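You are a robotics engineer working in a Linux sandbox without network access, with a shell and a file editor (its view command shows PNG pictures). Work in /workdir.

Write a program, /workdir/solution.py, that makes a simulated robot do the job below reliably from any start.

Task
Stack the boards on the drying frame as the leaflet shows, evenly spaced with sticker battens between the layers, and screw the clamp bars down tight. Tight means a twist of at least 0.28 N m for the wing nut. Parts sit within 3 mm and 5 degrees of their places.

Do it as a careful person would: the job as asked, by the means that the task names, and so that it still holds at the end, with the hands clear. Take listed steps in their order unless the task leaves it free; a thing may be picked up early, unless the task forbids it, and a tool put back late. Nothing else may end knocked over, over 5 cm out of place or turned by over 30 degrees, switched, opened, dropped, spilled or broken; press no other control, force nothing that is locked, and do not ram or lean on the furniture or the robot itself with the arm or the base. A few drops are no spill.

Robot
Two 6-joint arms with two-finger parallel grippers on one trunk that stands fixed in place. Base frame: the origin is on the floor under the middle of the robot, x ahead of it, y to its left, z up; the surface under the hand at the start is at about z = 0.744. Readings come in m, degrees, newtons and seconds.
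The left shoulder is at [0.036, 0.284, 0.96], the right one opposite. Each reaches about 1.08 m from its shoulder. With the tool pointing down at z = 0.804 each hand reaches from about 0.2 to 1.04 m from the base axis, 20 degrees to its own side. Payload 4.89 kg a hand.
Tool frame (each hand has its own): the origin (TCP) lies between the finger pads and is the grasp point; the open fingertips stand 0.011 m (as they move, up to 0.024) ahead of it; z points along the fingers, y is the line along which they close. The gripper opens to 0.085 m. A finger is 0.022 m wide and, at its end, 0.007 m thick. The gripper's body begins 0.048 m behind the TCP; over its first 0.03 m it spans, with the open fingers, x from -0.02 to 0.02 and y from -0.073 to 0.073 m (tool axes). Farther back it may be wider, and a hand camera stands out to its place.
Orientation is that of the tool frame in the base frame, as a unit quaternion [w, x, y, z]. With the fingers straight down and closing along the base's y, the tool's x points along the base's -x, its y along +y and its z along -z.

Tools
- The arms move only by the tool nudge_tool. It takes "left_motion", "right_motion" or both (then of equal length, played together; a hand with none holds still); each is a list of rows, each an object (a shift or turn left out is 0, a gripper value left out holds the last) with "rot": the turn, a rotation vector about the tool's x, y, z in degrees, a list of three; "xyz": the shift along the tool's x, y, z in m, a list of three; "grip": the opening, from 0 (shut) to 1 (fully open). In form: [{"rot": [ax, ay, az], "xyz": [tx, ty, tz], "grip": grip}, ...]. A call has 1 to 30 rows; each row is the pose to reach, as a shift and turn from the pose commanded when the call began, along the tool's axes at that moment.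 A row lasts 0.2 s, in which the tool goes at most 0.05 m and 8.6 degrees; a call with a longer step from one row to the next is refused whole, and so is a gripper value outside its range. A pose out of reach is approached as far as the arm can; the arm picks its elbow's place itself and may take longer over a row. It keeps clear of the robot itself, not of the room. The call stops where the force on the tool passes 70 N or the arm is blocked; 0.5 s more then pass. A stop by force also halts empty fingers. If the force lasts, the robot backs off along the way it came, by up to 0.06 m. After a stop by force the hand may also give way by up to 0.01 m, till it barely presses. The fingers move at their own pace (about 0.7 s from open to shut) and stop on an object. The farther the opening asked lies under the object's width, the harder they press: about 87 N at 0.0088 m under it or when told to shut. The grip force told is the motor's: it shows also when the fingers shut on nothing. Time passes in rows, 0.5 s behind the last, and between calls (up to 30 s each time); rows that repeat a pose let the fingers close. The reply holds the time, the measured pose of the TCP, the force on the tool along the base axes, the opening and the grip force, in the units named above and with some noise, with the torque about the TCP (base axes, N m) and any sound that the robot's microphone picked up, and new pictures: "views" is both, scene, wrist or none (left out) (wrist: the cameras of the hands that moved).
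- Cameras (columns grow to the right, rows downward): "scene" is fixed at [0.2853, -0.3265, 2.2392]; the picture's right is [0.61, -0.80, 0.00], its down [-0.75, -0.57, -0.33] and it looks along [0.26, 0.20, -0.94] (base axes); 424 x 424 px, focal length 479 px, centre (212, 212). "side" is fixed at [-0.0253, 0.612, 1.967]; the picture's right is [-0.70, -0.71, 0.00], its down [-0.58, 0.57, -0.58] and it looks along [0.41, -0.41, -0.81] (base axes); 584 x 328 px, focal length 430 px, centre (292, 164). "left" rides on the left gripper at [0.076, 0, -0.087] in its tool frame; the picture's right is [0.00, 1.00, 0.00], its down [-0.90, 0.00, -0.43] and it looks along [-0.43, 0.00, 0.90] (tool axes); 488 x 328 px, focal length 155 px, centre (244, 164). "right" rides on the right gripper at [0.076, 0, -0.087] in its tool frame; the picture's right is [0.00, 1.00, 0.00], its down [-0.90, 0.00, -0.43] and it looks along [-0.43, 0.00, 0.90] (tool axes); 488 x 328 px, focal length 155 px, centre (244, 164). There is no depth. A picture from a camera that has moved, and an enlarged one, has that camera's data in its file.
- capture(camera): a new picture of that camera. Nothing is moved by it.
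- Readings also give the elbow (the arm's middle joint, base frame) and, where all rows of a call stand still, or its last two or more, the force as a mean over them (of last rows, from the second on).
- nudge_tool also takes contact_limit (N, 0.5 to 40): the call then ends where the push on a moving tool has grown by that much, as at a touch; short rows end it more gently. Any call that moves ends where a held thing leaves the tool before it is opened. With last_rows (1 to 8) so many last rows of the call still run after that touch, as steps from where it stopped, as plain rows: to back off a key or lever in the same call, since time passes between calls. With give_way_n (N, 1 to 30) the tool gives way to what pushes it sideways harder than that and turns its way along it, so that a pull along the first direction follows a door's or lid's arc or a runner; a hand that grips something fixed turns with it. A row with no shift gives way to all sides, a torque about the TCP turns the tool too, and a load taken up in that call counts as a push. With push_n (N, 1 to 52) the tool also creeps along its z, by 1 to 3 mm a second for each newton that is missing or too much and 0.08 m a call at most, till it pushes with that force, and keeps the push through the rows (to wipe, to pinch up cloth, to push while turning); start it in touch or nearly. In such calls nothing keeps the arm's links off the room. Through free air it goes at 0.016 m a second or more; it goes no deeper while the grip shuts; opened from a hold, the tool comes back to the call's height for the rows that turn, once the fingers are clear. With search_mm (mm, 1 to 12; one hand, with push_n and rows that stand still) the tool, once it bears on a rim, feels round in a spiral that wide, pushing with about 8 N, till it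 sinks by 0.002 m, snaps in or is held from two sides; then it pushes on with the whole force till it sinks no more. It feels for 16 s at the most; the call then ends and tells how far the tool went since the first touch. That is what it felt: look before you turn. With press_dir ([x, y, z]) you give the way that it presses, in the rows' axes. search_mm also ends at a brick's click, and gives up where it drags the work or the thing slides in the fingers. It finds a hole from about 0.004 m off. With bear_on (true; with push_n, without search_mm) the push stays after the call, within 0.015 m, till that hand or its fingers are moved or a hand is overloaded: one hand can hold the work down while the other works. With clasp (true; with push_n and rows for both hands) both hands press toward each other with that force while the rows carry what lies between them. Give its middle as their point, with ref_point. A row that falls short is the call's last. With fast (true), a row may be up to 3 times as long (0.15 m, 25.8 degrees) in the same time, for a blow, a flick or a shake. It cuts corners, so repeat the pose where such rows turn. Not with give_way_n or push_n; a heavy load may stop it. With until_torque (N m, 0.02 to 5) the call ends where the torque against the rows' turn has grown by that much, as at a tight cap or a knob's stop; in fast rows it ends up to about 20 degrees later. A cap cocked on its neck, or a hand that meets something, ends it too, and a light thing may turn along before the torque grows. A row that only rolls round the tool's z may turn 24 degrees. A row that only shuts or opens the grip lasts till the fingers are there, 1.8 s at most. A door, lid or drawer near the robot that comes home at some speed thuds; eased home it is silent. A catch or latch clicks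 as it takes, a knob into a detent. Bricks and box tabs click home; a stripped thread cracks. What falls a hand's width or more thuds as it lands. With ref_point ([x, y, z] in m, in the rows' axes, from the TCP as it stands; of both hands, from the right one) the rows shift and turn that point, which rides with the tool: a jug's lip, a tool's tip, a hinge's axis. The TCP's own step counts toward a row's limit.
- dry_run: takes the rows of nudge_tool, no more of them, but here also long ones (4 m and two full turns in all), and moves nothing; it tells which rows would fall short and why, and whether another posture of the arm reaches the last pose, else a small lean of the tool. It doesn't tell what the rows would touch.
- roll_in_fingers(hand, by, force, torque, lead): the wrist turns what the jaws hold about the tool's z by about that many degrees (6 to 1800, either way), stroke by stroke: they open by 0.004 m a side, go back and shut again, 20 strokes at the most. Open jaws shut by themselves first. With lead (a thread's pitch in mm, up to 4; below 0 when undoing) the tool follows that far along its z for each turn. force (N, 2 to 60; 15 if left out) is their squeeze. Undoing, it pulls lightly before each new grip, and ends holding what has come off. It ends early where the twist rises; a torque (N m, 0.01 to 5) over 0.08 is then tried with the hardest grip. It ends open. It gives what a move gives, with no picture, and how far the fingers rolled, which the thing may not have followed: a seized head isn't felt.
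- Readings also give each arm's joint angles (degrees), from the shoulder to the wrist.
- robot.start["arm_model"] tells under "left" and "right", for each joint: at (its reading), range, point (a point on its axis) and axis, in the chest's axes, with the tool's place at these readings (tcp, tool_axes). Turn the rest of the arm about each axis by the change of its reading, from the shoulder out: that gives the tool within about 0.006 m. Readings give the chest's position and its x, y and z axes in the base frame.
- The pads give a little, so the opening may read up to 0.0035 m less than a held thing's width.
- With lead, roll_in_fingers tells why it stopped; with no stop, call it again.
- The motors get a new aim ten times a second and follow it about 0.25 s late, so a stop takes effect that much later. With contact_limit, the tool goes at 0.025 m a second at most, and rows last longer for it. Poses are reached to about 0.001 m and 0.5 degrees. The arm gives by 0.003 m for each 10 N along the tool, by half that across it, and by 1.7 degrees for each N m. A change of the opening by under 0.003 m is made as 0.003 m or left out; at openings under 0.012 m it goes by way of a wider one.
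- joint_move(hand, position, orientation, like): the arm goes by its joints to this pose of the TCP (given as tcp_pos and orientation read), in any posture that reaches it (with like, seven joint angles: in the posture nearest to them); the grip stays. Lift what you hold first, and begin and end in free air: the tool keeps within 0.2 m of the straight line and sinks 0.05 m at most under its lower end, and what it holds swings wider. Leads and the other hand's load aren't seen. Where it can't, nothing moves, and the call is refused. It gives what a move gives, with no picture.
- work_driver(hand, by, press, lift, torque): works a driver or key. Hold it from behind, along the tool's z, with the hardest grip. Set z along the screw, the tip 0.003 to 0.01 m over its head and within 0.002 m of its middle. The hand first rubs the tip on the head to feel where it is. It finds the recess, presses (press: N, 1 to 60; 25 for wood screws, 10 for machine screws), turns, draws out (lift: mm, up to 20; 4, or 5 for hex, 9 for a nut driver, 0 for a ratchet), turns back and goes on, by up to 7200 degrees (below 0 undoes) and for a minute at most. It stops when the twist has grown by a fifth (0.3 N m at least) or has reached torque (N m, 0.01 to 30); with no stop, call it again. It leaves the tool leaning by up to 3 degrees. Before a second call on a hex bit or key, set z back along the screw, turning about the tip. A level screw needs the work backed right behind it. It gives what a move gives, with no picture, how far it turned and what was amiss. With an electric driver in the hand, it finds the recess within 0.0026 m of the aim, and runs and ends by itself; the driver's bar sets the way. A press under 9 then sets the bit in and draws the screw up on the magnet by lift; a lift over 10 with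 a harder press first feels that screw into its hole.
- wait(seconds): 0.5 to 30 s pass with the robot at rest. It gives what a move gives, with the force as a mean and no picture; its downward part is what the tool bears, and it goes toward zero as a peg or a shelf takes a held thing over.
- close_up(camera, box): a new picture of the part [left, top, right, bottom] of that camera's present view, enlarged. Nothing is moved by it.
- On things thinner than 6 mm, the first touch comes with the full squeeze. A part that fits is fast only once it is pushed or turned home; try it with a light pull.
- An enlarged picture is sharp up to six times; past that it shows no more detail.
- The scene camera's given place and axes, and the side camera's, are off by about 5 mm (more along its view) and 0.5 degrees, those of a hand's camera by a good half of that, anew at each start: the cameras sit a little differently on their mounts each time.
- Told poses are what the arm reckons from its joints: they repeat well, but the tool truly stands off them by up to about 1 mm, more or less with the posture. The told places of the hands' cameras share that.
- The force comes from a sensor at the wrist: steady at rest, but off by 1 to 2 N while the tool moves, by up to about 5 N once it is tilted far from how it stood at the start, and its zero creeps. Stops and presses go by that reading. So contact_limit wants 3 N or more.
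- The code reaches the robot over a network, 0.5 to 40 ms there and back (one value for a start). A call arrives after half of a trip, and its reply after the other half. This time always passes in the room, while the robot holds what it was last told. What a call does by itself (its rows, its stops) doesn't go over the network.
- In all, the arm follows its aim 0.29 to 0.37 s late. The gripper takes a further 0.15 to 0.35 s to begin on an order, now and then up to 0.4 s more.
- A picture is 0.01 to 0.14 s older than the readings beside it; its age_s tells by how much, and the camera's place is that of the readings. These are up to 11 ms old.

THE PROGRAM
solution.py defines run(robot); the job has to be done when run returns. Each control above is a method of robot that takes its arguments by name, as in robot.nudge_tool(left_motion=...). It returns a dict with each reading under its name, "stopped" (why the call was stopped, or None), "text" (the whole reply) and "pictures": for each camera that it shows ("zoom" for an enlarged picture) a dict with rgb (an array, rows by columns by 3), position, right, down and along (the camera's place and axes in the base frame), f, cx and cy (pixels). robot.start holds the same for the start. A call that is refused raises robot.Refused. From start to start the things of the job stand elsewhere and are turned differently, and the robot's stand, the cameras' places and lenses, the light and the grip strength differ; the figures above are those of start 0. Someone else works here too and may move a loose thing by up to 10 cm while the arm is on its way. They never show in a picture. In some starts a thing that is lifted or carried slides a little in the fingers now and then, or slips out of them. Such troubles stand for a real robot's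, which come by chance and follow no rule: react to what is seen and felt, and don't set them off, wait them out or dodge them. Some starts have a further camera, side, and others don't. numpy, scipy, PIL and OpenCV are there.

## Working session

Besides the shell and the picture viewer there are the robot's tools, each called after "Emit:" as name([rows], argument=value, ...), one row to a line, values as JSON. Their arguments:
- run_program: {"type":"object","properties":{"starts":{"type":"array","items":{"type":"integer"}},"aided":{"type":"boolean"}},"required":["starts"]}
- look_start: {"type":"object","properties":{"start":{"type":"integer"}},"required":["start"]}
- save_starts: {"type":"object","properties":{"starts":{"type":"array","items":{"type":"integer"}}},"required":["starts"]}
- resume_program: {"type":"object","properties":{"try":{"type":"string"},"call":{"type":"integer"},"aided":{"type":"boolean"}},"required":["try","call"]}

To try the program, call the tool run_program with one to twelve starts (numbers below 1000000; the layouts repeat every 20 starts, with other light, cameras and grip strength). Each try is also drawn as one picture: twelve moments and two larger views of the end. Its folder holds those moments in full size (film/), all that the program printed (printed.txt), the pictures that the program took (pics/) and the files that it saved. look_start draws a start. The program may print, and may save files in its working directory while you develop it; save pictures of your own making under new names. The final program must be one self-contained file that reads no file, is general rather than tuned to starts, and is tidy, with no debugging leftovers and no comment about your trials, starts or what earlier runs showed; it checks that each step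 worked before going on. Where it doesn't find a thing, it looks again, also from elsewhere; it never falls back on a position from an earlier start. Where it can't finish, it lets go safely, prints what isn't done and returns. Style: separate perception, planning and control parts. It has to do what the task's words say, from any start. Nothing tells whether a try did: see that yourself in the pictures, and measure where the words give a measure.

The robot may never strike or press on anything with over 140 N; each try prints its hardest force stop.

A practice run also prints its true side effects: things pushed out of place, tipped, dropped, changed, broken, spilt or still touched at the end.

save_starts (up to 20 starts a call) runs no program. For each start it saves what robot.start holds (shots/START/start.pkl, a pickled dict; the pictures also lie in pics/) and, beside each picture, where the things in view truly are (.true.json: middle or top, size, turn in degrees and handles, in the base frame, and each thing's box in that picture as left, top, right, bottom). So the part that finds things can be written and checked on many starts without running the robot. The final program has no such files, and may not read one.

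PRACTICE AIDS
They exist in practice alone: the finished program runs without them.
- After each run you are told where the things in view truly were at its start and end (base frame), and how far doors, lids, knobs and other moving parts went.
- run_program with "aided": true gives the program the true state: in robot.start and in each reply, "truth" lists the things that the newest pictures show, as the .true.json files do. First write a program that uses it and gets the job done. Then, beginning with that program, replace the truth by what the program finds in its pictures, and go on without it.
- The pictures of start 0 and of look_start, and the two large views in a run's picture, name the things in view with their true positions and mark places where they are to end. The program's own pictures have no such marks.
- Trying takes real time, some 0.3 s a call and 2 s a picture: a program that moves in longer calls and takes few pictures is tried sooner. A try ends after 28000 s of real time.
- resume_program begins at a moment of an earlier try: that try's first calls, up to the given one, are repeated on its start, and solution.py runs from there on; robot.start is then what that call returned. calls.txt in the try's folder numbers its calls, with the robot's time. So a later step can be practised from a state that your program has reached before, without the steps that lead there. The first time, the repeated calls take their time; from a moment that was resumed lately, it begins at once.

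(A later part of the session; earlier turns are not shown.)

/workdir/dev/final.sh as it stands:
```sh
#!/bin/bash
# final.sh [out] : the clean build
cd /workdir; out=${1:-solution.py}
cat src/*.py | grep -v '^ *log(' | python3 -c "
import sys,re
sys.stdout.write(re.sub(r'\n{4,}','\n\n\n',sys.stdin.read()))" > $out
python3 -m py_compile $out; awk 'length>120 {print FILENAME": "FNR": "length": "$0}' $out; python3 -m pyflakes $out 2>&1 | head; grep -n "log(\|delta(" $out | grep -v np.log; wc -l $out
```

```bash
cd /workdir && cat src/h_scout.py
```

```text
# ======================================================================================
# Perception on the move: bringing the cameras to where they are needed
# ======================================================================================

TOLERANCES = (0.0016, 1.5), (0.0021, 2.5), (0.0026, 3.5), (0.003, 5.0)  # distances and angles; the last is the task's
GAP_DEPTHS = (0, 0.0025, 0.005, 0.0075)  # how far a nut may have sunk between two boards
SWEEP = [(x, side * y) for side in (-1, 1) for x, y in ((0.35, 0.45), (0.75, 0.45), (0.75, 0.12), (0.38, 0.12))]


class Scout:
    """Keeps the bench's picture of the work up to date."""

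    def __init__(self, robot, bench, rig):
        self.bench, self.rig = bench, rig
        self.scene = Camera(robot, "scene")
        self.palette = Palette()
        self.level = 0.0  # the height of the uppermost layer of boards that has been begun
        self.faults = Counter()  # how often the part in each slot was found out of place

    def lookouts(self):
        """Views with the area that they cover: first the scene camera's, then those of a sweep with each hand."""
        self.rig.park(*self.rig.arms)
        yield self.scene.tiles(), WORK_AREA
        for spot in np.c_[SWEEP, np.full(len(SWEEP), self.bench.table)]:
            arm = self.rig.arms_by_distance(spot)[0]
            self.rig.hover(arm, spot, 0.36, 180)
            yield [arm.camera.view_of(spot[None], 0.35)], area_round(spot, 0.4)

    def survey(self):
        bench = self.bench
        for count, (views, area) in enumerate(self.lookouts()):
            fit = find_frame(views, area, bench.table)
            if fit and fit.support > 0.5:
                break
        else:
            raise Setback("the drying frame was not found")
        bench.frame = fit.body
        self.calibrate_hands()
        if count == 0:
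            self.scene.correction = shift(*(bench.frame.position - fit.body.position) @ views[0].pose[:3, :3])
        views, area = next(self.lookouts())
        self.locate_leaflet()
        finds = find_planks(views, area, bench.table, self.palette, bench.stack)
        self.palette.learn([find for find in finds if find.merit > 0.22])
        self.scan(views, area, BATTEN)
        bodies = bench.loose + [bench.frame]
        bench.outline = cv2.convexHull(np.float32(np.vstack([body.corners[:, :2] for body in bodies])))
        self.scan(views, area, NUT)
        log("loose", [(b.kind.name[:3], b.position[:2].round(2).tolist()) for b in bench.loose])

    def locate_leaflet(self):
        """Looks for the leaflet with the scene camera, and if need be with the hands' cameras."""
        bench = self.bench
        for camera in [self.scene] + [arm.camera for arm in self.rig.arms]:
            if camera.arm:
                outward = tool_down(bench.frame.position + (0.12, 0, 0.45), 180) @ turn(y=-25)
                self.rig.travel(camera.arm, camera.arm.reach.within(outward))
            view = camera.view_of(bench.frame.corners, 0.5)
            fit = find_leaflet(view, area_round(bench.frame.position, 0.45), bench.table)
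            log("leaflet", camera.name, fit and (round(fit.support, 2), delta(bench.frame.pose, fit.body.pose)))
            if fit and fit.support > 0.8:
                bench.fixtures = [fit.body]
                return
        print("The leaflet was not seen near the frame.")

    def calibrate_hands(self):
        """Calibrates both hands' cameras, and makes them agree on the table's height."""
        bench = self.bench
        heights = [self.calibrate(arm) for arm in self.rig.arms]
        bench.table = np.mean(heights)
        bench.frame = bench.frame.carried_by(shift(z=bench.table - heights[-1]))
        for arm, height in zip(self.rig.arms, heights):
            arm.camera.correction = shift(*(height - bench.table) * arm.camera.mount[2, :3]) @ arm.camera.correction

    def calibrate(self, arm):
        """Finds how a hand's camera sits on its mount, and with that the frame's place; returns the table's height."""
        bench, side, views = self.bench, arm.reach.side, []
        for yaw, pitch, distance, aside in ((-80, 0, 0.24, 0), (0, 0, 0.27, 0.12), (0, -22, 0.22, 0),
                                            (0, 0, 0.19, -0.08), (80, 20, 0.21, 0), (80, -18, 0.24, 0)):
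            pose = tool_down(bench.frame.position + 0.06 * UP, 180 + side * yaw) @ turn(y=pitch)
            self.rig.travel(arm, arm.reach.within(pose @ shift(-0.02, side * aside, -distance)))
            views.append(arm.camera.view_of(bench.frame.corners, 0.02))
        fit = find_frame(views[1:2], area_round(bench.frame.position, 0.3), bench.table)
        fit = fit and calibrate_camera(views, fit.body)
        if not fit or fit.support < 0.7:
            raise Setback(f"the {arm.name} hand's views of the frame disagree")
        log("calibrated", arm.name, fit.support, fit.body.position, heading(fit.body.pose[:, 0]), fit.correction[:3, 3], rotation_vector(fit.correction))
        arm.camera.correction = arm.camera.correction @ fit.correction
        bench.frame, bench.table = fit.body, fit.body.position[2]
        return bench.table

    def locate_frame(self, arm):
        """Measures the frame's place anew from where the hand is; returns the view."""
        bench = self.bench
        view = arm.camera.view_of(bench.frame.corners, 0.02)
        view.screens += [arm.held] if arm.load else []
        view.screens += [body for body in bench.strays if body.kind is not NUT]
        for guess in self.frame_guesses(view):
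            whole = refit(view, Body(stack_shape(tuple(bench.filled)), guess), freedom_of(0.003, 0, 1))
            parts = [body.carried_by(whole.body.pose) for body in bench.filled.values()]
            fit = fit_edges([view], Body(FRAME, whole.body.pose), freedom_of(0.0007, 0, 0.2), parts, search=False)
            log("  frame", round(whole.support, 2), round(fit.support, 2), delta(bench.frame.pose, fit.body.pose))
            if whole.support + fit.support > (0.95 if flat_distance(fit.body.pose, guess) < 0.005 else 1.15):
                bench.frame = fit.body
                return view
        raise Setback("the frame is not where it was")

    def frame_guesses(self, view):
        last = self.bench.frame
        yield last.pose
        fit = find_frame([view], area_round(last.position, 0.35), self.bench.table)
        if fit:
            yield fit.body.pose @ turn(z=180 * (fit.body.pose[:3, 0] @ last.pose[:3, 0] < 0))

    def sight_rod(self, arm, slot):
        """Corrects the frame's place by the tip of the rod under the hand; tells whether the tip was seen."""
        bench = self.bench
        tip = Body(ROD_TIP, bench.frame.pose @ shift(*slot.position[:2], ROD_TOP))
        fit = fit_edges([arm.camera.view_of(tip.corners, 0.02)], tip, freedom_of(0.0012))
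        log("  rod", round(fit.support, 2), delta(tip.pose, fit.body.pose))
        if fit.support > 0.68:
            bench.frame = bench.frame.carried_by(shift(*fit.body.position - tip.position))
        return fit.support > 0.68

    def scan(self, views, area, kind):
        """Finds the nuts, or else all timber, on an area of the table, and notes what has come or gone."""
        bench = self.bench
        if kind is NUT:
            timber = [body for body in bench.loose if body.kind is not NUT]
            finds = find_nuts(views, area, bench.table, bench.stack + bench.fixtures + timber,
                              lambda spot: bench.margin_of([spot]) > -0.2)
        else:
            finds = find_planks(views, area, bench.table, self.palette, bench.stack + bench.strays)
        sure = [find.body for find in finds if find.whole and find.merit > 0.2]

        def stays(body):
            if (body.kind is NUT) != (kind is NUT):
                return True
            inside = ((body.corners[:, :2] > area[0] + 0.02) & (body.corners[:, :2] < area[1] - 0.02)).all()
            gone = (inside and share_shown(views, body, bench.stack) > 0.95
                    and not any(overlap(body, find.body) for find in finds)
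                    and fit_edges(views, body, freedom_of(0.001, 0.001), bench.stack).support < 0.7)
            return not gone and not any(overlap(body, other) for other in sure)

        bench.loose = sure + [body for body in bench.loose if stays(body)]
        return finds

    def candidates(self, slot):
        """The parts for a slot, each freshly measured from close by: first loose ones, then any that lie askew."""
        bench = self.bench
        for hint in self.hints(slot):
            arm = self.rig.arms_by_distance(hint.position, bench.target(slot).position)[0]
            body = self.inspect_nut(arm, hint) if hint.kind is NUT else self.inspect_timber(arm, hint)
            if body:
                yield body
        for spot in [bench.frame.position[:2]] + (SWEEP if slot.kind is not NUT else []):
            bench.strays.append(part(slot.kind, shift(*spot, bench.table)))
            yield from self.trace_strays()

    def hints(self, slot):
        """Where parts for a slot were last seen, the handiest first, and then where a new search shows some."""
        def bother(body):
            cramped = any(room_between(body, other) < 0.013 for other in self.bench.neighbours(body))
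            return flat_distance(body.pose, self.rig.working.pose) + cramped + 2 * (self.bench.misses_on(body) > 1)

        yield from sorted((body for body in self.bench.loose if body.kind is slot.kind), key=bother)
        for views, area in self.lookouts():
            yield from (find.body for find in self.scan(views, area, slot.kind) if find.body.kind is slot.kind)

    def trace_strays(self):
        """Finds where the strays lie now, and returns them, uppermost first. Those flat on the table become loose."""
        bench, traced = self.bench, []
        for _ in range(8):
            stray = next((body for body in bench.strays if body not in traced), None)
            if stray:
                trace = self.trace_nut if stray.kind is NUT else self.trace_timber
                traced.append(trace(self.rig.arms_by_distance(stray.position)[0], stray))
        return sorted((body for body in traced if body in bench.strays + bench.loose), key=lambda body: -body.middle[2])

    def views_round(self, arm, body):
        """Views of a piece of timber's whereabouts from three sides."""
        yaw = heading(body.pose[:, 0])
        for aside, ahead in ((0.14, 0.04), (-0.14, 0.04), (0, 0.15)):
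            spot = apply(shift(*body.position[:2], self.bench.table) @ turn(z=yaw), (0, aside, 0))
            self.rig.hover(arm, spot, 0.34, yaw, back=-ahead)
            yield arm.camera.view_of(np.array([(*body.position[:2], self.bench.table + 0.05)]), 0.27)

    def trace_timber(self, arm, stray):
        """Looks for a piece of timber, and checks what it may have knocked aside."""
        bench, guess = self.bench, stray
        bench.forget(stray)
        for _ in range(2):
            views, known = list(self.views_round(arm, guess)), bench.neighbours(guess, 0.8)
            find = find_fallen_plank(views, guess, area_round(guess.position, 0.32), bench.table, self.palette, known)
            if not 0.25 < find.merit < 0.85:
                break
            guess = find.body
        body = find.body if find.merit > 0.68 else None
        log("TRACED", stray.kind.name, body and (body.middle - (0, 0, bench.table), body.pose[2, :3]))
        if body:
            (bench.loose if body.top < bench.table + body.kind.height + 0.004 else bench.strays).append(body)
        for other in [other for other in known if other in bench.loose and other.kind is not NUT]:
            others = bench.neighbours(other)
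            fit = fit_edges(views, other, freedom_of(0.002, 0, 1), others)
            if share_shown(views, other, others) > 0.7 and flat_distance(other.pose, stray.pose) < 0.2:
                bench.forget(other)
                (bench.loose if fit.support > 0.65 else bench.strays).append(fit.body)
        if room_between(stray.carried_by(shift(z=bench.table - stray.bottom)), bench.frame) < 0.03:
            self.audit(arm)
        return body

    def trace_nut(self, arm, stray):
        """Returns a nut that lies on top of the stack; if there is none, it is on a rod or on the table."""
        bench = self.bench
        bench.forget(stray)
        bench.loose.append(resting_nut(stray.position, 0, ON_SIDE, bench.table))
        height = stray.position[2] - bench.table
        if flat_distance(stray.pose, bench.frame.pose) > 0.25 or height < SLOTS[-1].bottom - 0.03:
            return None
        self.rig.hover(arm, bench.frame.position, ROD_TOP + 0.22)
        view = self.locate_frame(arm)
        for slot in bench.open_slots:
            if slot.kind is NUT and self.nut_on_rod(arm, slot, np.clip(height, slot.position[2], ROD_TOP - 0.002)):
                return None
        for kind in (PALE, BAR):
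            floors = [bench.target(slot) for slot in SLOTS if slot.kind is kind]
            for find in find_nuts([view], area_round(bench.frame.position, 0.25), floors[0].top, bench.stack,
                                  lambda spot: min(body.clearance(spot[None])[0] for body in floors) < 0.02):
                nut = None if bench.is_screwed_on(find.body) else self.measure_nut(arm, find.body, GAP_DEPTHS)
                if nut and not bench.is_screwed_on(nut):
                    bench.strays.append(nut)
                    return nut
        return None

    def inspect_timber(self, arm, hint):
        for margin in (0.04, 0.13, 0.04):
            self.rig.hover(arm, hint.position, 0.26, heading(hint.pose[:, 0]))
            view = arm.camera.view_of(hint.corners, margin)
            finds = self.scan([view], area_round(hint.position, 0.24 + margin), hint.kind)
            finds = [find for find in finds if find.body.kind is hint.kind]
            if finds:
                find = min(finds, key=lambda find: flat_distance(find.body.pose, hint.pose))
                log("  inspect", hint.kind.name, hint.position, "->", find.body.position, round(heading(find.body.pose[:, 0]), 1), round(find.merit, 2), find.whole)
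                if find.whole and flat_distance(find.body.pose, hint.pose) < 0.03:
                    return find.body
                hint = find.body
            elif margin > 0.1:
                return None
        self.bench.loose = [body for body in self.bench.loose if not overlap(body, hint)]
        return self.trace_timber(arm, hint)

    def inspect_nut(self, arm, hint):
        self.hover_by_nut(arm, hint, 0.04, 0.22)
        finds = self.scan([arm.camera.view_of(hint.corners, 0.12)], area_round(hint.position, 0.16), NUT)
        guesses = [find.body for find in finds]
        guesses += [] if any(overlap(hint, guess) for guess in guesses) else [hint]
        for guess in sorted(guesses, key=lambda guess: flat_distance(guess.pose, hint.pose)):
            nut = self.measure_nut(arm, guess)
            self.bench.forget(guess)
            if nut:
                self.bench.loose.append(nut)
                return nut
        return None

    def hover_by_nut(self, arm, nut, aside, height):
        """Brings the camera to that side of a nut which is turned away from the frame."""
        away = heading(nut.position - self.bench.frame.position)
        self.rig.hover(arm, nut.position + apply(turn(z=away), (aside, 0, 0)), height, away + 90, back=height / 4)

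    def measure_nut(self, arm, guess, sinkings=(0,)):
        """A nut near a guess as a steep and a slanting close-up show it, or None."""
        others = self.bench.stack
        self.hover_by_nut(arm, guess, 0.04, 0.22)
        view = arm.camera.view_of(guess.corners, 0.025)
        fit = likeliest_rest(view, guess.middle, guess.bottom, others)
        if fit and fit.support > 0.55 and (len(sinkings) > 1 or fit.body.pose[2, 2] < 0.7 or fit.support < 0.9):
            self.hover_by_nut(arm, fit.body, 0.16, 0.18)
            fit = settle_nut(view, arm.camera.view_of(fit.body.corners, 0.02), fit.body, sinkings, others)
        log("  nut", fit and (round(fit.support, 2), fit.body.middle, fit.body.pose[2, :3], delta(guess.pose, fit.body.pose)))
        return fit.body if fit and fit.support > 0.7 else None

    def confirm(self, arm, body):
        """Makes sure, from just over a part, that it still lies where it was measured."""
        view = arm.camera.view_of(body.corners, 0.02)
        freedom = freedom_of(0.001, 0.001) if body.kind is NUT else (0.001, 0.002, 0.001, 1, 0.3, 0.5)
        fit = fit_edges([view], body, freedom, self.bench.neighbours(body))
        log("  still there", round(fit.support, 2), round(fit.end_support, 2), delta(body.pose, fit.body.pose))
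        if fit.support < 0.45 or fit.end_support < 0.25 or flat_distance(fit.body.pose, body.pose) > 0.003:
            raise Setback(f"the {body.kind.name} is no longer where it was")

    def check_load(self, arm):
        """Measures how the load sits in the fingers; returns how far any corner of it has slid."""
        if arm.load.kind is not NUT:
            arm.load = squared_up(arm.load, arm.gap)
        held = arm.held
        view = arm.camera.view_of(held.points, 0.015)
        freedom = (0.002, 0.0003, 0.002, 1, 6, 3) if held.kind is NUT else (0.003, 0.0005, 0.002, 0.3, 2, 0.3)
        fit = refit(view, held, freedom)
        log("  load", round(fit.support, 2), round(fit.end_support, 2), delta(held.pose, fit.body.pose), "gap", arm.gap)
        if fit.support > 0.55:
            arm.load = fit.body.carried_by(inverse(arm.pose))
        return np.linalg.norm(arm.held.corners - held.corners, axis=1).max()

    def audit(self, arm, final=False):
        """Checks the uppermost boards and what lies on them; parts out of place count as strays."""
        bench = self.bench
        self.level = max([self.level] + [slot.position[2] for slot in bench.filled if slot.kind in BOARDS])
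        self.rig.hover(arm, bench.frame.position, self.level + 0.25)
        view = self.locate_frame(arm)
        for slot in [slot for slot in bench.filled if slot.position[2] >= self.level and slot.kind is not NUT]:
            target = bench.target(slot)
            others = [bench.frame] + [bench.target(other) for other in bench.filled if other is not slot]
            if share_shown([view], target, others) < 0.5:
                continue
            fit = refit(view, target, (0.003, 0.002, 0, 0, 0, 1), others)
            log("  RESULT", slot.kind.name, round(fit.support, 2), round(fit.end_support, 2), delta(target.pose, fit.body.pose), round(share_shown([view], target, others), 2))
            limits = TOLERANCES[-1] if final else self.tolerance(slot)
            if fit.support < 0.55 or fit.end_support < 0.3 or np.greater(offset_from(target, fit.body), limits).any():
                del bench.filled[slot]
                bench.strays.append(fit.body)
                self.faults[slot] += 1

    def tolerance(self, slot):
        """Boards are held to less than the task allows, the more so while they are easily and usefully laid anew."""
        if slot.kind not in BOARDS:
            return TOLERANCES[-1]
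        covered = any(other.position[2] > slot.position[2] for other in self.bench.filled)
        return TOLERANCES[min(self.faults[slot] + covered, len(TOLERANCES) - 1)]

    def nut_on_rod(self, arm, slot, height):
        """Notes and returns the nut that stands on a slot's rod at about that height, if there is one."""
        bench = self.bench
        expected = part(NUT, bench.frame.pose @ shift(*slot.position[:2], height))
        others = [bench.target(other) for other in bench.filled if other is not slot]
        view = arm.camera.view_of(expected.corners, 0.025)
        fit = max((refit(view, expected.at(expected.pose @ turn(z=yaw)), freedom_of(0.001, 0, 12), others)
                   for yaw in range(0, 180, 36)), key=lambda fit: fit.support)
        log("  nut on rod", round(fit.support, 2), delta(expected.pose, fit.body.pose))
        if fit.support < 0.7 or flat_distance(fit.body.pose, expected.pose) > 0.006:
            return None
        bench.filled[slot] = fit.body.carried_by(inverse(bench.frame.pose))
        return fit.body
```

```bash
cd /workdir && cat src/g_control.py
```

```text
# ======================================================================================
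# Control
# ======================================================================================

TIMBER_SQUEEZE, NUT_SQUEEZE = 0.0095, 0.006  # how far under a part's width the fingers are told to close
WITHDRAWAL = 0.028  # how far the tool backs off from a part that it has let go
FIXTURE_ROOM = 0.035
CLEAR_GAP = NUT.width + 0.012  # the fingers pass round a nut's wings
DRIVE_GAP = 0.021  # they stand loosely beside its boss, and push its wings round
BOSS_GAP = NUT.length - NUT_SQUEEZE  # they grip its boss
DRIVE_REACH = fingertip(DRIVE_GAP) + 0.005  # the TCP's height over its underside
SEATED_TWIST, TIGHT_TWIST = 0.2, 0.45  # N m; the task asks for 0.28


class Setback(Exception):
    """A step went wrong in a way that another try may mend."""


class OutOfReach(Setback):
    """The arm could not get to a pose."""


class Dropped(Setback):
    def __init__(self, body):
        super().__init__(f"the {body.kind.name} slipped out of the fingers")
        self.body = body


class Camera:
    def __init__(self, robot, name, arm=None):
        self.robot, self.name, self.arm = robot, name, arm
        self.first = View(robot.start["pictures"][name])
        self.mount = inverse(arm.pose) @ self.first.pose if arm else None
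        self.correction = np.eye(4)

    def enlarge(self, middle, share):
        """A new view of that share of the whole picture."""
        half = self.first.size * np.clip(share, 1 / 6, 1) / 2
        middle = np.clip(middle, half, self.first.size - half)
        box = np.rint([*middle - half, *middle + half]).astype(int).tolist()
        reply = self.robot.close_up(camera=self.name, box=box)
        screens = [Body(jaws_shape(round(self.arm.gap, 3)), self.arm.pose)] if self.arm else []
        return View(reply["pictures"]["zoom"], self.correction, screens)

    def view_of(self, points, margin):
        """A new view that just holds these points and a margin round them."""
        now = self.arm.pose @ self.mount if self.arm else self.first.pose
        whole = self.first.corrected(inverse(self.first.pose) @ now @ self.correction)
        points = np.vstack([points + (*offset, 0) for offset in circle(margin, count=8)])
        pixels = np.clip(whole.project(points), 0, whole.size)
        return self.enlarge((pixels.min(0) + pixels.max(0)) / 2, max(np.ptp(pixels, axis=0) / whole.size))

    def tiles(self):
        return [self.enlarge(self.first.size * corner, 0.54) for corner in itertools.product((0, 1), repeat=2)]


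class Arm:
    """One arm: its readings, the pose last commanded (aim), and what it holds, in the tool's axes (load)."""

    def __init__(self, robot, name):
        self.robot, self.name = robot, name
        self.reach = Reach(robot.start["arm_model"][name], robot.start["chest position"])
        self.read(robot.start)
        self.aim, self.load, self.empty_gap = self.pose, None, 0.0
        self.anchored = False  # whether the fingers hold a nut that is on its rod
        self.camera = Camera(robot, name, self)
        self.rest_pose = tool_down(self.reach.base + (0.24, 0.38 * self.reach.side, 0.19), 180)

    def read(self, reply):
        w, x, y, z = reply[f"{self.name}_orientation"]
        self.pose = make_pose(reply[f"{self.name}_tcp_pos"], Rotation.from_quat([x, y, z, w]).as_matrix())
        self.gap = reply[f"{self.name}_finger_gap"]
        self.force = np.array(reply[f"{self.name}_contact_force"])
        self.torque = np.array(reply[f"{self.name}_wrist_torque"])

    @property
    def held(self):
        return self.load.carried_by(self.pose)

    def nudge(self, rows, **options):
        """Plays rows; returns why they were cut short, or None."""
        reply = self.robot.nudge_tool(**{f"{self.name}_motion": rows}, **options)
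        self.read(reply)
        self.aim = self.aim @ shift(*rows[-1].get("xyz", ())) @ turn(*rows[-1].get("rot", ()))
        fell_short = "out of reach" in reply["text"]
        if reply["stopped"] or fell_short:
            self.aim = self.pose
        if self.load and (self.gap < self.empty_gap + 0.001 or "left the tool" in reply["text"]):
            lost = self.held
            self.let_go(0.006)
            raise Dropped(lost)
        if fell_short:
            raise OutOfReach(f"a pose was out of the {self.name} arm's reach")
        return reply["stopped"]

    def rows_for(self, path):
        rows, last = [], np.zeros(3)
        for pose in path:
            step = inverse(self.aim) @ pose
            short = rotation_vector(step)
            last = min(short, short - 360 * unit(short), key=lambda rotation: np.linalg.norm(rotation - last))
            rows.append({"xyz": step[:3, 3].tolist(), "rot": last.tolist()})
        return rows

    def can_follow(self, *paths):
        """Asks the robot whether these paths, one after the other, are in reach and clear of itself."""
        poses = [path[int(index)] for path in paths for index in np.linspace(0, len(path) - 1, 30 // len(paths))]
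        return "fall short" not in self.robot.dry_run(**{f"{self.name}_motion": self.rows_for(poses)})["text"]

    def follow(self, path, gap=None, **options):
        for first in range(0, len(path), 29):
            rows = self.rows_for(path[first:first + 29])
            if gap is not None:
                rows[0]["grip"] = gap / FULL_GAP
            stopped = self.nudge(rows + rows[-1:], **options)
            if stopped:
                return stopped
        return None

    def go(self, path, gap=None, **options):
        """Follows a path through free air.

        Rows are relative, so the reckoned aim drifts with the way gone, while a single reading is off by
        the joints' friction: the two are blended.
        """
        way = np.linalg.norm(path[-1][:3, 3] - self.aim[:3, 3])
        stopped = self.follow(path, gap, **options)
        if stopped:
            raise Setback(stopped)
        error = inverse(self.aim) @ self.pose
        self.aim = self.aim @ shift(*min(0.25 + 4 * way, 0.9) * error[:3, 3]) @ turn(*0.2 * rotation_vector(error))

    def move(self, goal, pace=0.04, **options):
        self.go(straight_path(self.aim, goal, pace), **options)

    def lower_to(self, goal, pace, limit=5.0, up=UP):
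        """Lowers the tool gently to a pose, past brief touches; returns how far short of it it stops."""
        short = np.inf
        for _ in range(4):
            touched = self.follow(straight_path(self.aim, goal, pace), contact_limit=limit)
            before, short = short, (self.pose[:3, 3] - goal[:3, 3]) @ up
            self.aim = shift(*short * up) @ goal if touched else goal
            if not touched or short < 0.001 or short > before - 0.0004:
                break
        return short

    def set_gap(self, gap):
        self.nudge([{"grip": min(gap / FULL_GAP, 1.0)}])

    def take(self, body, width):
        self.empty_gap = width - (NUT_SQUEEZE if body.kind is NUT else TIMBER_SQUEEZE)
        self.set_gap(self.empty_gap)
        if not -0.004 < self.gap - width < 0.003:
            self.set_gap(max(self.gap, width) + 0.006)
            raise Setback(f"the fingers did not close on the {body.kind.name}")
        load = body.carried_by(inverse(self.pose))
        self.load = load.carried_by(shift(y=-load.middle[1]))

    def let_go(self, slack):
        self.load = None
        self.set_gap(self.gap + 2 * slack)

    def withdraw(self):
        self.move(self.aim @ shift(z=-WITHDRAWAL), pace=0.01)

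    def roll(self, angle, swing, sink=0.0, gap=None, **options):
        """Turns the tool about its own axis, after setting the fingers."""
        count = int(np.ceil(abs(angle) / swing))
        rows = [{"rot": [0, 0, angle * i / count], "xyz": [0, 0, sink * i / count]} for i in range(1, count + 1)]
        return self.nudge(([{"grip": gap / FULL_GAP}] if gap else []) + rows, **options)

    def turn_back(self, angle, gap):
        if self.roll(-angle, 22.5, gap=CLEAR_GAP):
            raise Setback("the hand could not turn back round the nut")
        self.set_gap(gap)

    def wind(self, angle, swing, gap, twist, peak):
        """Screws a nut on till it resists with a twist, or a peak within a stroke; returns the angle that is left."""
        while angle > 1:
            if self.reach.roll(self.aim) > LAST_ROLL - 5:
                spare = 4 if gap == DRIVE_GAP else 0
                self.turn_back(180 + spare, gap)
                angle += spare
            if not NUT.length - 0.004 < self.gap < DRIVE_GAP + 0.006:
                raise Setback("the fingers are not beside the nut's boss")
            start = self.reach.roll(self.aim)
            stroke = min(angle, LAST_ROLL - start, 22 * swing)
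            stopped = self.roll(stroke, swing, stroke / 360 * THREAD_PITCH,
                                until_torque=np.clip(peak - self.torque[2], 0.08, peak))
            angle -= self.reach.roll(self.aim) - start
            log("  stroke", round(stroke), round(self.reach.roll(self.pose), 1), self.force, self.torque, self.gap, self.pose[:3, 3])
            if stopped or self.torque[2] > twist:
                break
        return angle

    def run_down(self, angle, gap):
        for _ in range(3):
            if self.torque[2] < SEATED_TWIST:
                angle = self.wind(angle, 22.5, gap, SEATED_TWIST, SEATED_TWIST)

    def screw_down(self, angle, twist):
        """Turns a gripped nut on, by that angle at most, till it withstands the twist."""
        for _ in range(20):
            angle = self.wind(angle, 2 if twist < TIGHT_TWIST else 1, BOSS_GAP, twist, twist + 0.25)
            if self.holds_twist(twist):
                return
        raise Setback("the wing nut does not get tight")

    def holds_twist(self, twist):
        """Turns a gripped nut on in small steps; tells whether it came to withstand the twist at rest."""
        for _ in range(6):
            reached = self.torque[2] > twist
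            self.roll(0.1 if reached else np.clip(3 * (twist - self.torque[2]), 0.6, 1.2), 2)
            log("  twist", round(self.reach.roll(self.pose), 1), self.force, self.torque, self.gap)
            if reached and self.torque[2] > 0.85 * twist:
                return True
        return False


class Rig:
    """Both arms, of which one works while the other is parked or steadies the frame."""

    def __init__(self, robot, bench):
        self.bench = bench
        self.arms = [Arm(robot, "right"), Arm(robot, "left")]
        self.working = self.arms[0]

    def arms_by_distance(self, *points):
        return sorted(self.arms, key=lambda arm: np.linalg.norm(points - arm.reach.base, axis=1).sum())

    def route(self, arm, goal):
        """The way over everything on the table. A nut, which would bounce far, is kept low where there is room."""
        bench = self.bench
        short_hop = flat_distance(arm.aim, goal) < 0.4 and max(arm.aim[2, 3], goal[2, 3]) < bench.table + ROD_TOP
        for height in (0.04, 0.08) if short_hop and arm.load and arm.load.kind is NUT else ():
            low, others = arm.reach.route(arm.aim, goal, bench.table + height, arm.load), bench.neighbours(arm.held)
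            if all(room_for_hand(arm.reach, pose, arm.gap, others, bench.table) > 0.015 for pose in low):
                log("  low route", height, len(low))
                return low
        wanted = min(FIXTURE_ROOM, *(self.fixture_room(arm, end) for end in (arm.aim, goal))) - 0.003
        for extra in (0, 0.04, 0.08, 0.12):
            path = arm.reach.route(arm.aim, goal, bench.ceiling + extra, arm.load)
            if all(self.fixture_room(arm, pose) > wanted for pose in path):
                break
        log("  high route", extra) if extra else None
        return path

    def fixture_room(self, arm, pose):
        """How far a hand at a pose, with its wrist and its load, stays from the fixtures."""
        gap, load = (round(arm.gap, 3), [arm.load]) if arm.load else (FULL_GAP, [])
        points = apply(pose, np.vstack([piece.points[::3] for piece in [HOUSING, jaws_shape(gap)] + load]))
        return min((min(body.clearance(points).min(), body.clearance(arm.reach.wrist(pose)).min() - 0.07)
                    for body in self.bench.fixtures), default=np.inf)

    def reaches(self, arm, goal):
        """Whether the hand gets to a pose, and away from it again."""
        self.make_way(arm)
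        back = goal @ shift(z=-WITHDRAWAL)
        return arm.can_follow(self.route(arm, goal), straight_path(back, arm.reach.within(raised(back, 0.15))))

    def make_way(self, arm):
        self.park(*(other for other in self.arms if other is not arm and not other.anchored))
        self.working = arm

    def park(self, *arms):
        for arm in sorted(arms, key=lambda arm: arm is not self.working):
            if flat_distance(arm.pose, arm.rest_pose) > 0.02:
                self.go(arm, arm.rest_pose)

    def travel(self, arm, goal, gap=None):
        self.make_way(arm)
        self.go(arm, goal, gap)

    def go(self, arm, goal, gap=None):
        """Takes the usual route; if the arm can't, it first stands the tool up, or swings it out, and tries again."""
        try:
            arm.go(self.route(arm, goal), gap)
        except OutOfReach:
            aloft = arm.aim[2, 3] > self.bench.ceiling
            for way in [(0, 0, 0.03), (0, 0, 0.1)] + [(0.1, 0, 0.03), (0.2, 0, 0.03), (-0.1, 0, 0)] * int(aloft):
                via = arm.reach.rolled(arm.aim[:3, 3] + way, 0.9 * arm.reach.roll(arm.aim))
                paths = straight_path(arm.aim, via), arm.reach.route(via, goal, self.bench.ceiling, arm.load)
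                if arm.can_follow(*paths):
                    log("DETOUR", way)
                    return arm.go(paths[0] + paths[1], gap)
            raise
        return None

    def hover(self, arm, point, height, yaw=None, back=0.0):
        """Brings a hand's camera over a point, or nearly, with empty fingers out of its way."""
        yaw = heading(arm.aim[:, 0]) if yaw is None else yaw
        for extra in np.arange(0, 0.2, 0.015):
            goal = arm.reach.lookout(point + (height + extra) * UP, yaw, arm.aim, back)
            if self.fixture_room(arm, goal) > FIXTURE_ROOM:
                break
        log("  high hover", extra) if extra else None
        try:
            self.travel(arm, goal)
        except OutOfReach:
            if np.linalg.norm(arm.pose[:3, 3] - goal[:3, 3]) > 0.1:
                raise
        if not arm.load and arm.gap < FULL_GAP - 0.005:
            arm.set_gap(FULL_GAP)
```

```bash
cd /workdir && ls -d */ && ls -d */038* && ls $(ls -d */038* | head -1) && cat dev/te.py dev/drift.py dev/S
```

```text
dev/
pics/
runs/
shots/
src/
start0/
tmp/
runs/038_start306
runs/038_start318
runs/038_start338
runs/038_start341
runs/038_start347
runs/038_start349
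runs/038_start351
runs/038_start353
calls.txt
film
film.png
out.txt
pics
printed.txt
rec.pkl
solution.py
# errors of stacked parts from the truth in aided runs: before the nuts, before tightening, at the end
exec(open('/workdir/dev/rv.py').read())
def errs(T):
    f=[t for t in T if t['name']=='drying frame'][0]; F=shift(*f['centre'][:2],f['foot_top_z'][0])@turn(z=f['yaw']%180); E={}
    for t in T:
        if t['name'] in KINDS:
            p=apply(inverse(F),t['centre']); j=min(range(15),key=lambda j:np.linalg.norm(SLOTS[j].middle-p)); E[j]=(p-SLOTS[j].middle)*1e3
    return F,E
for n in sorted(glob.glob(f'/workdir/runs/{sys.argv[1]}_*')):
    n=n.split('/')[-1]; r=Run(n); out=[]; F0=None
    for c in (r.lines('SLOT 15')[0][0],r.lines('TIGHTEN')[0][0],len(r.R)):
        for i in range(c-1,0,-1):
            T=r.R[i][2].get('truth') if r.R[i][0]=='close_up' else None; T=T['things'] if isinstance(T,dict) else T
            if T and len(T)>=15 and T[0]['name']=='drying frame': break
        F,E=errs(T); F0=F if F0 is None else F0; B=[j for j in E if SLOTS[j].kind in BOARDS]; j=max(B,key=lambda j:np.linalg.norm(E[j]))
        out.append(f'F{flat_distance(F,F0)*1e3:.1f}/{heading(F[:,0])-heading(F0[:,0]):.0f} s{j}{np.round(E[j],1)} mean{np.round(np.mean([E[j] for j in B],0)[:2],1)}')
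    print(n[-3:],' | '.join(out))
exec(open('/workdir/dev/rv.py').read())
def one(name):
    r=Run(name); F=r.frame; out=[name]
    n10=r.lines('SLOT 13')[0][0]; t0=r.lines('TIGHTEN')[0][0]; n15=r.lines('SLOT 15')[0][0]
    for c,l in r.lines(r'\]   frame '):
        if c!=n10 and c<n15: continue
        filled=tuple(SLOTS[:13 if c==n10 else 15]); v=r.view(c)
        whole=refit(v,Body(stack_shape(filled),F.pose),freedom_of(0.003,0,1))
        parts=[b.carried_by(whole.body.pose) for b in filled]
        F=fit_edges([v],Body(FRAME,whole.body.pose),freedom_of(0.0007,0,0.2),parts,search=False).body
        o=[]
        for k in (5,6,7,8,9,10,11,12,13,14):
            if k>=len(filled): continue
            t=SLOTS[k].carried_by(F.pose); others=[F]+[s.carried_by(F.pose) for s in filled if s is not SLOTS[k]]
            f=fit_edges([v],t,(0.001,0.001,0,0,0,0.3),others); d=inverse(t.pose)@f.body.pose
            o.append(f'{d[0,3]*1e3:4.1f},{d[1,3]*1e3:4.1f}'+('?' if f.support<0.6 else ' ')+('|' if k in(7,9,12) else ''))
        out.append(f'{c:5d} {heading(F.pose[:,0]):6.1f} '+' '.join(o))
    return '\n'.join(out)
if __name__=='__main__':
    import multiprocessing as mp
    with mp.get_context('fork').Pool(2) as P:
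        for l in P.imap(one,[d.split('/')[-1] for a in sys.argv[1:] for d in sorted(glob.glob(f'/workdir/runs/{a}*'))]): print(l)
#!/bin/bash
# S runprefix : key events
for d in /workdir/runs/$1*; do echo "== $(basename $d)"; grep -a "SETBACK\|GIVEUP\|DROPPED\|leant\|crack\|REFUSED\|Error\|no entry\|END\|thud\|passed 70\|blocked" $d/out.txt | sed 's/np.float64//g; s/  */ /g' | cut -c1-${2:-130} | head -${3:-14}; tail -1 $d/printed.txt | cut -c1-120; done
```

```bash
cd /workdir && tail -5 runs/038_start306/calls.txt | cut -c1-400; dev/final.sh && cp solution.py tmp/final_a.py
```

```text
1188 2400.9 s nudge_tool
1189 2402.4 s nudge_tool
1190 2402.4 s close_up
1191 2410.2 s nudge_tool
1192 2412.2 s nudge_tool
python3.13: No module named pyflakes
2363 solution.py
```

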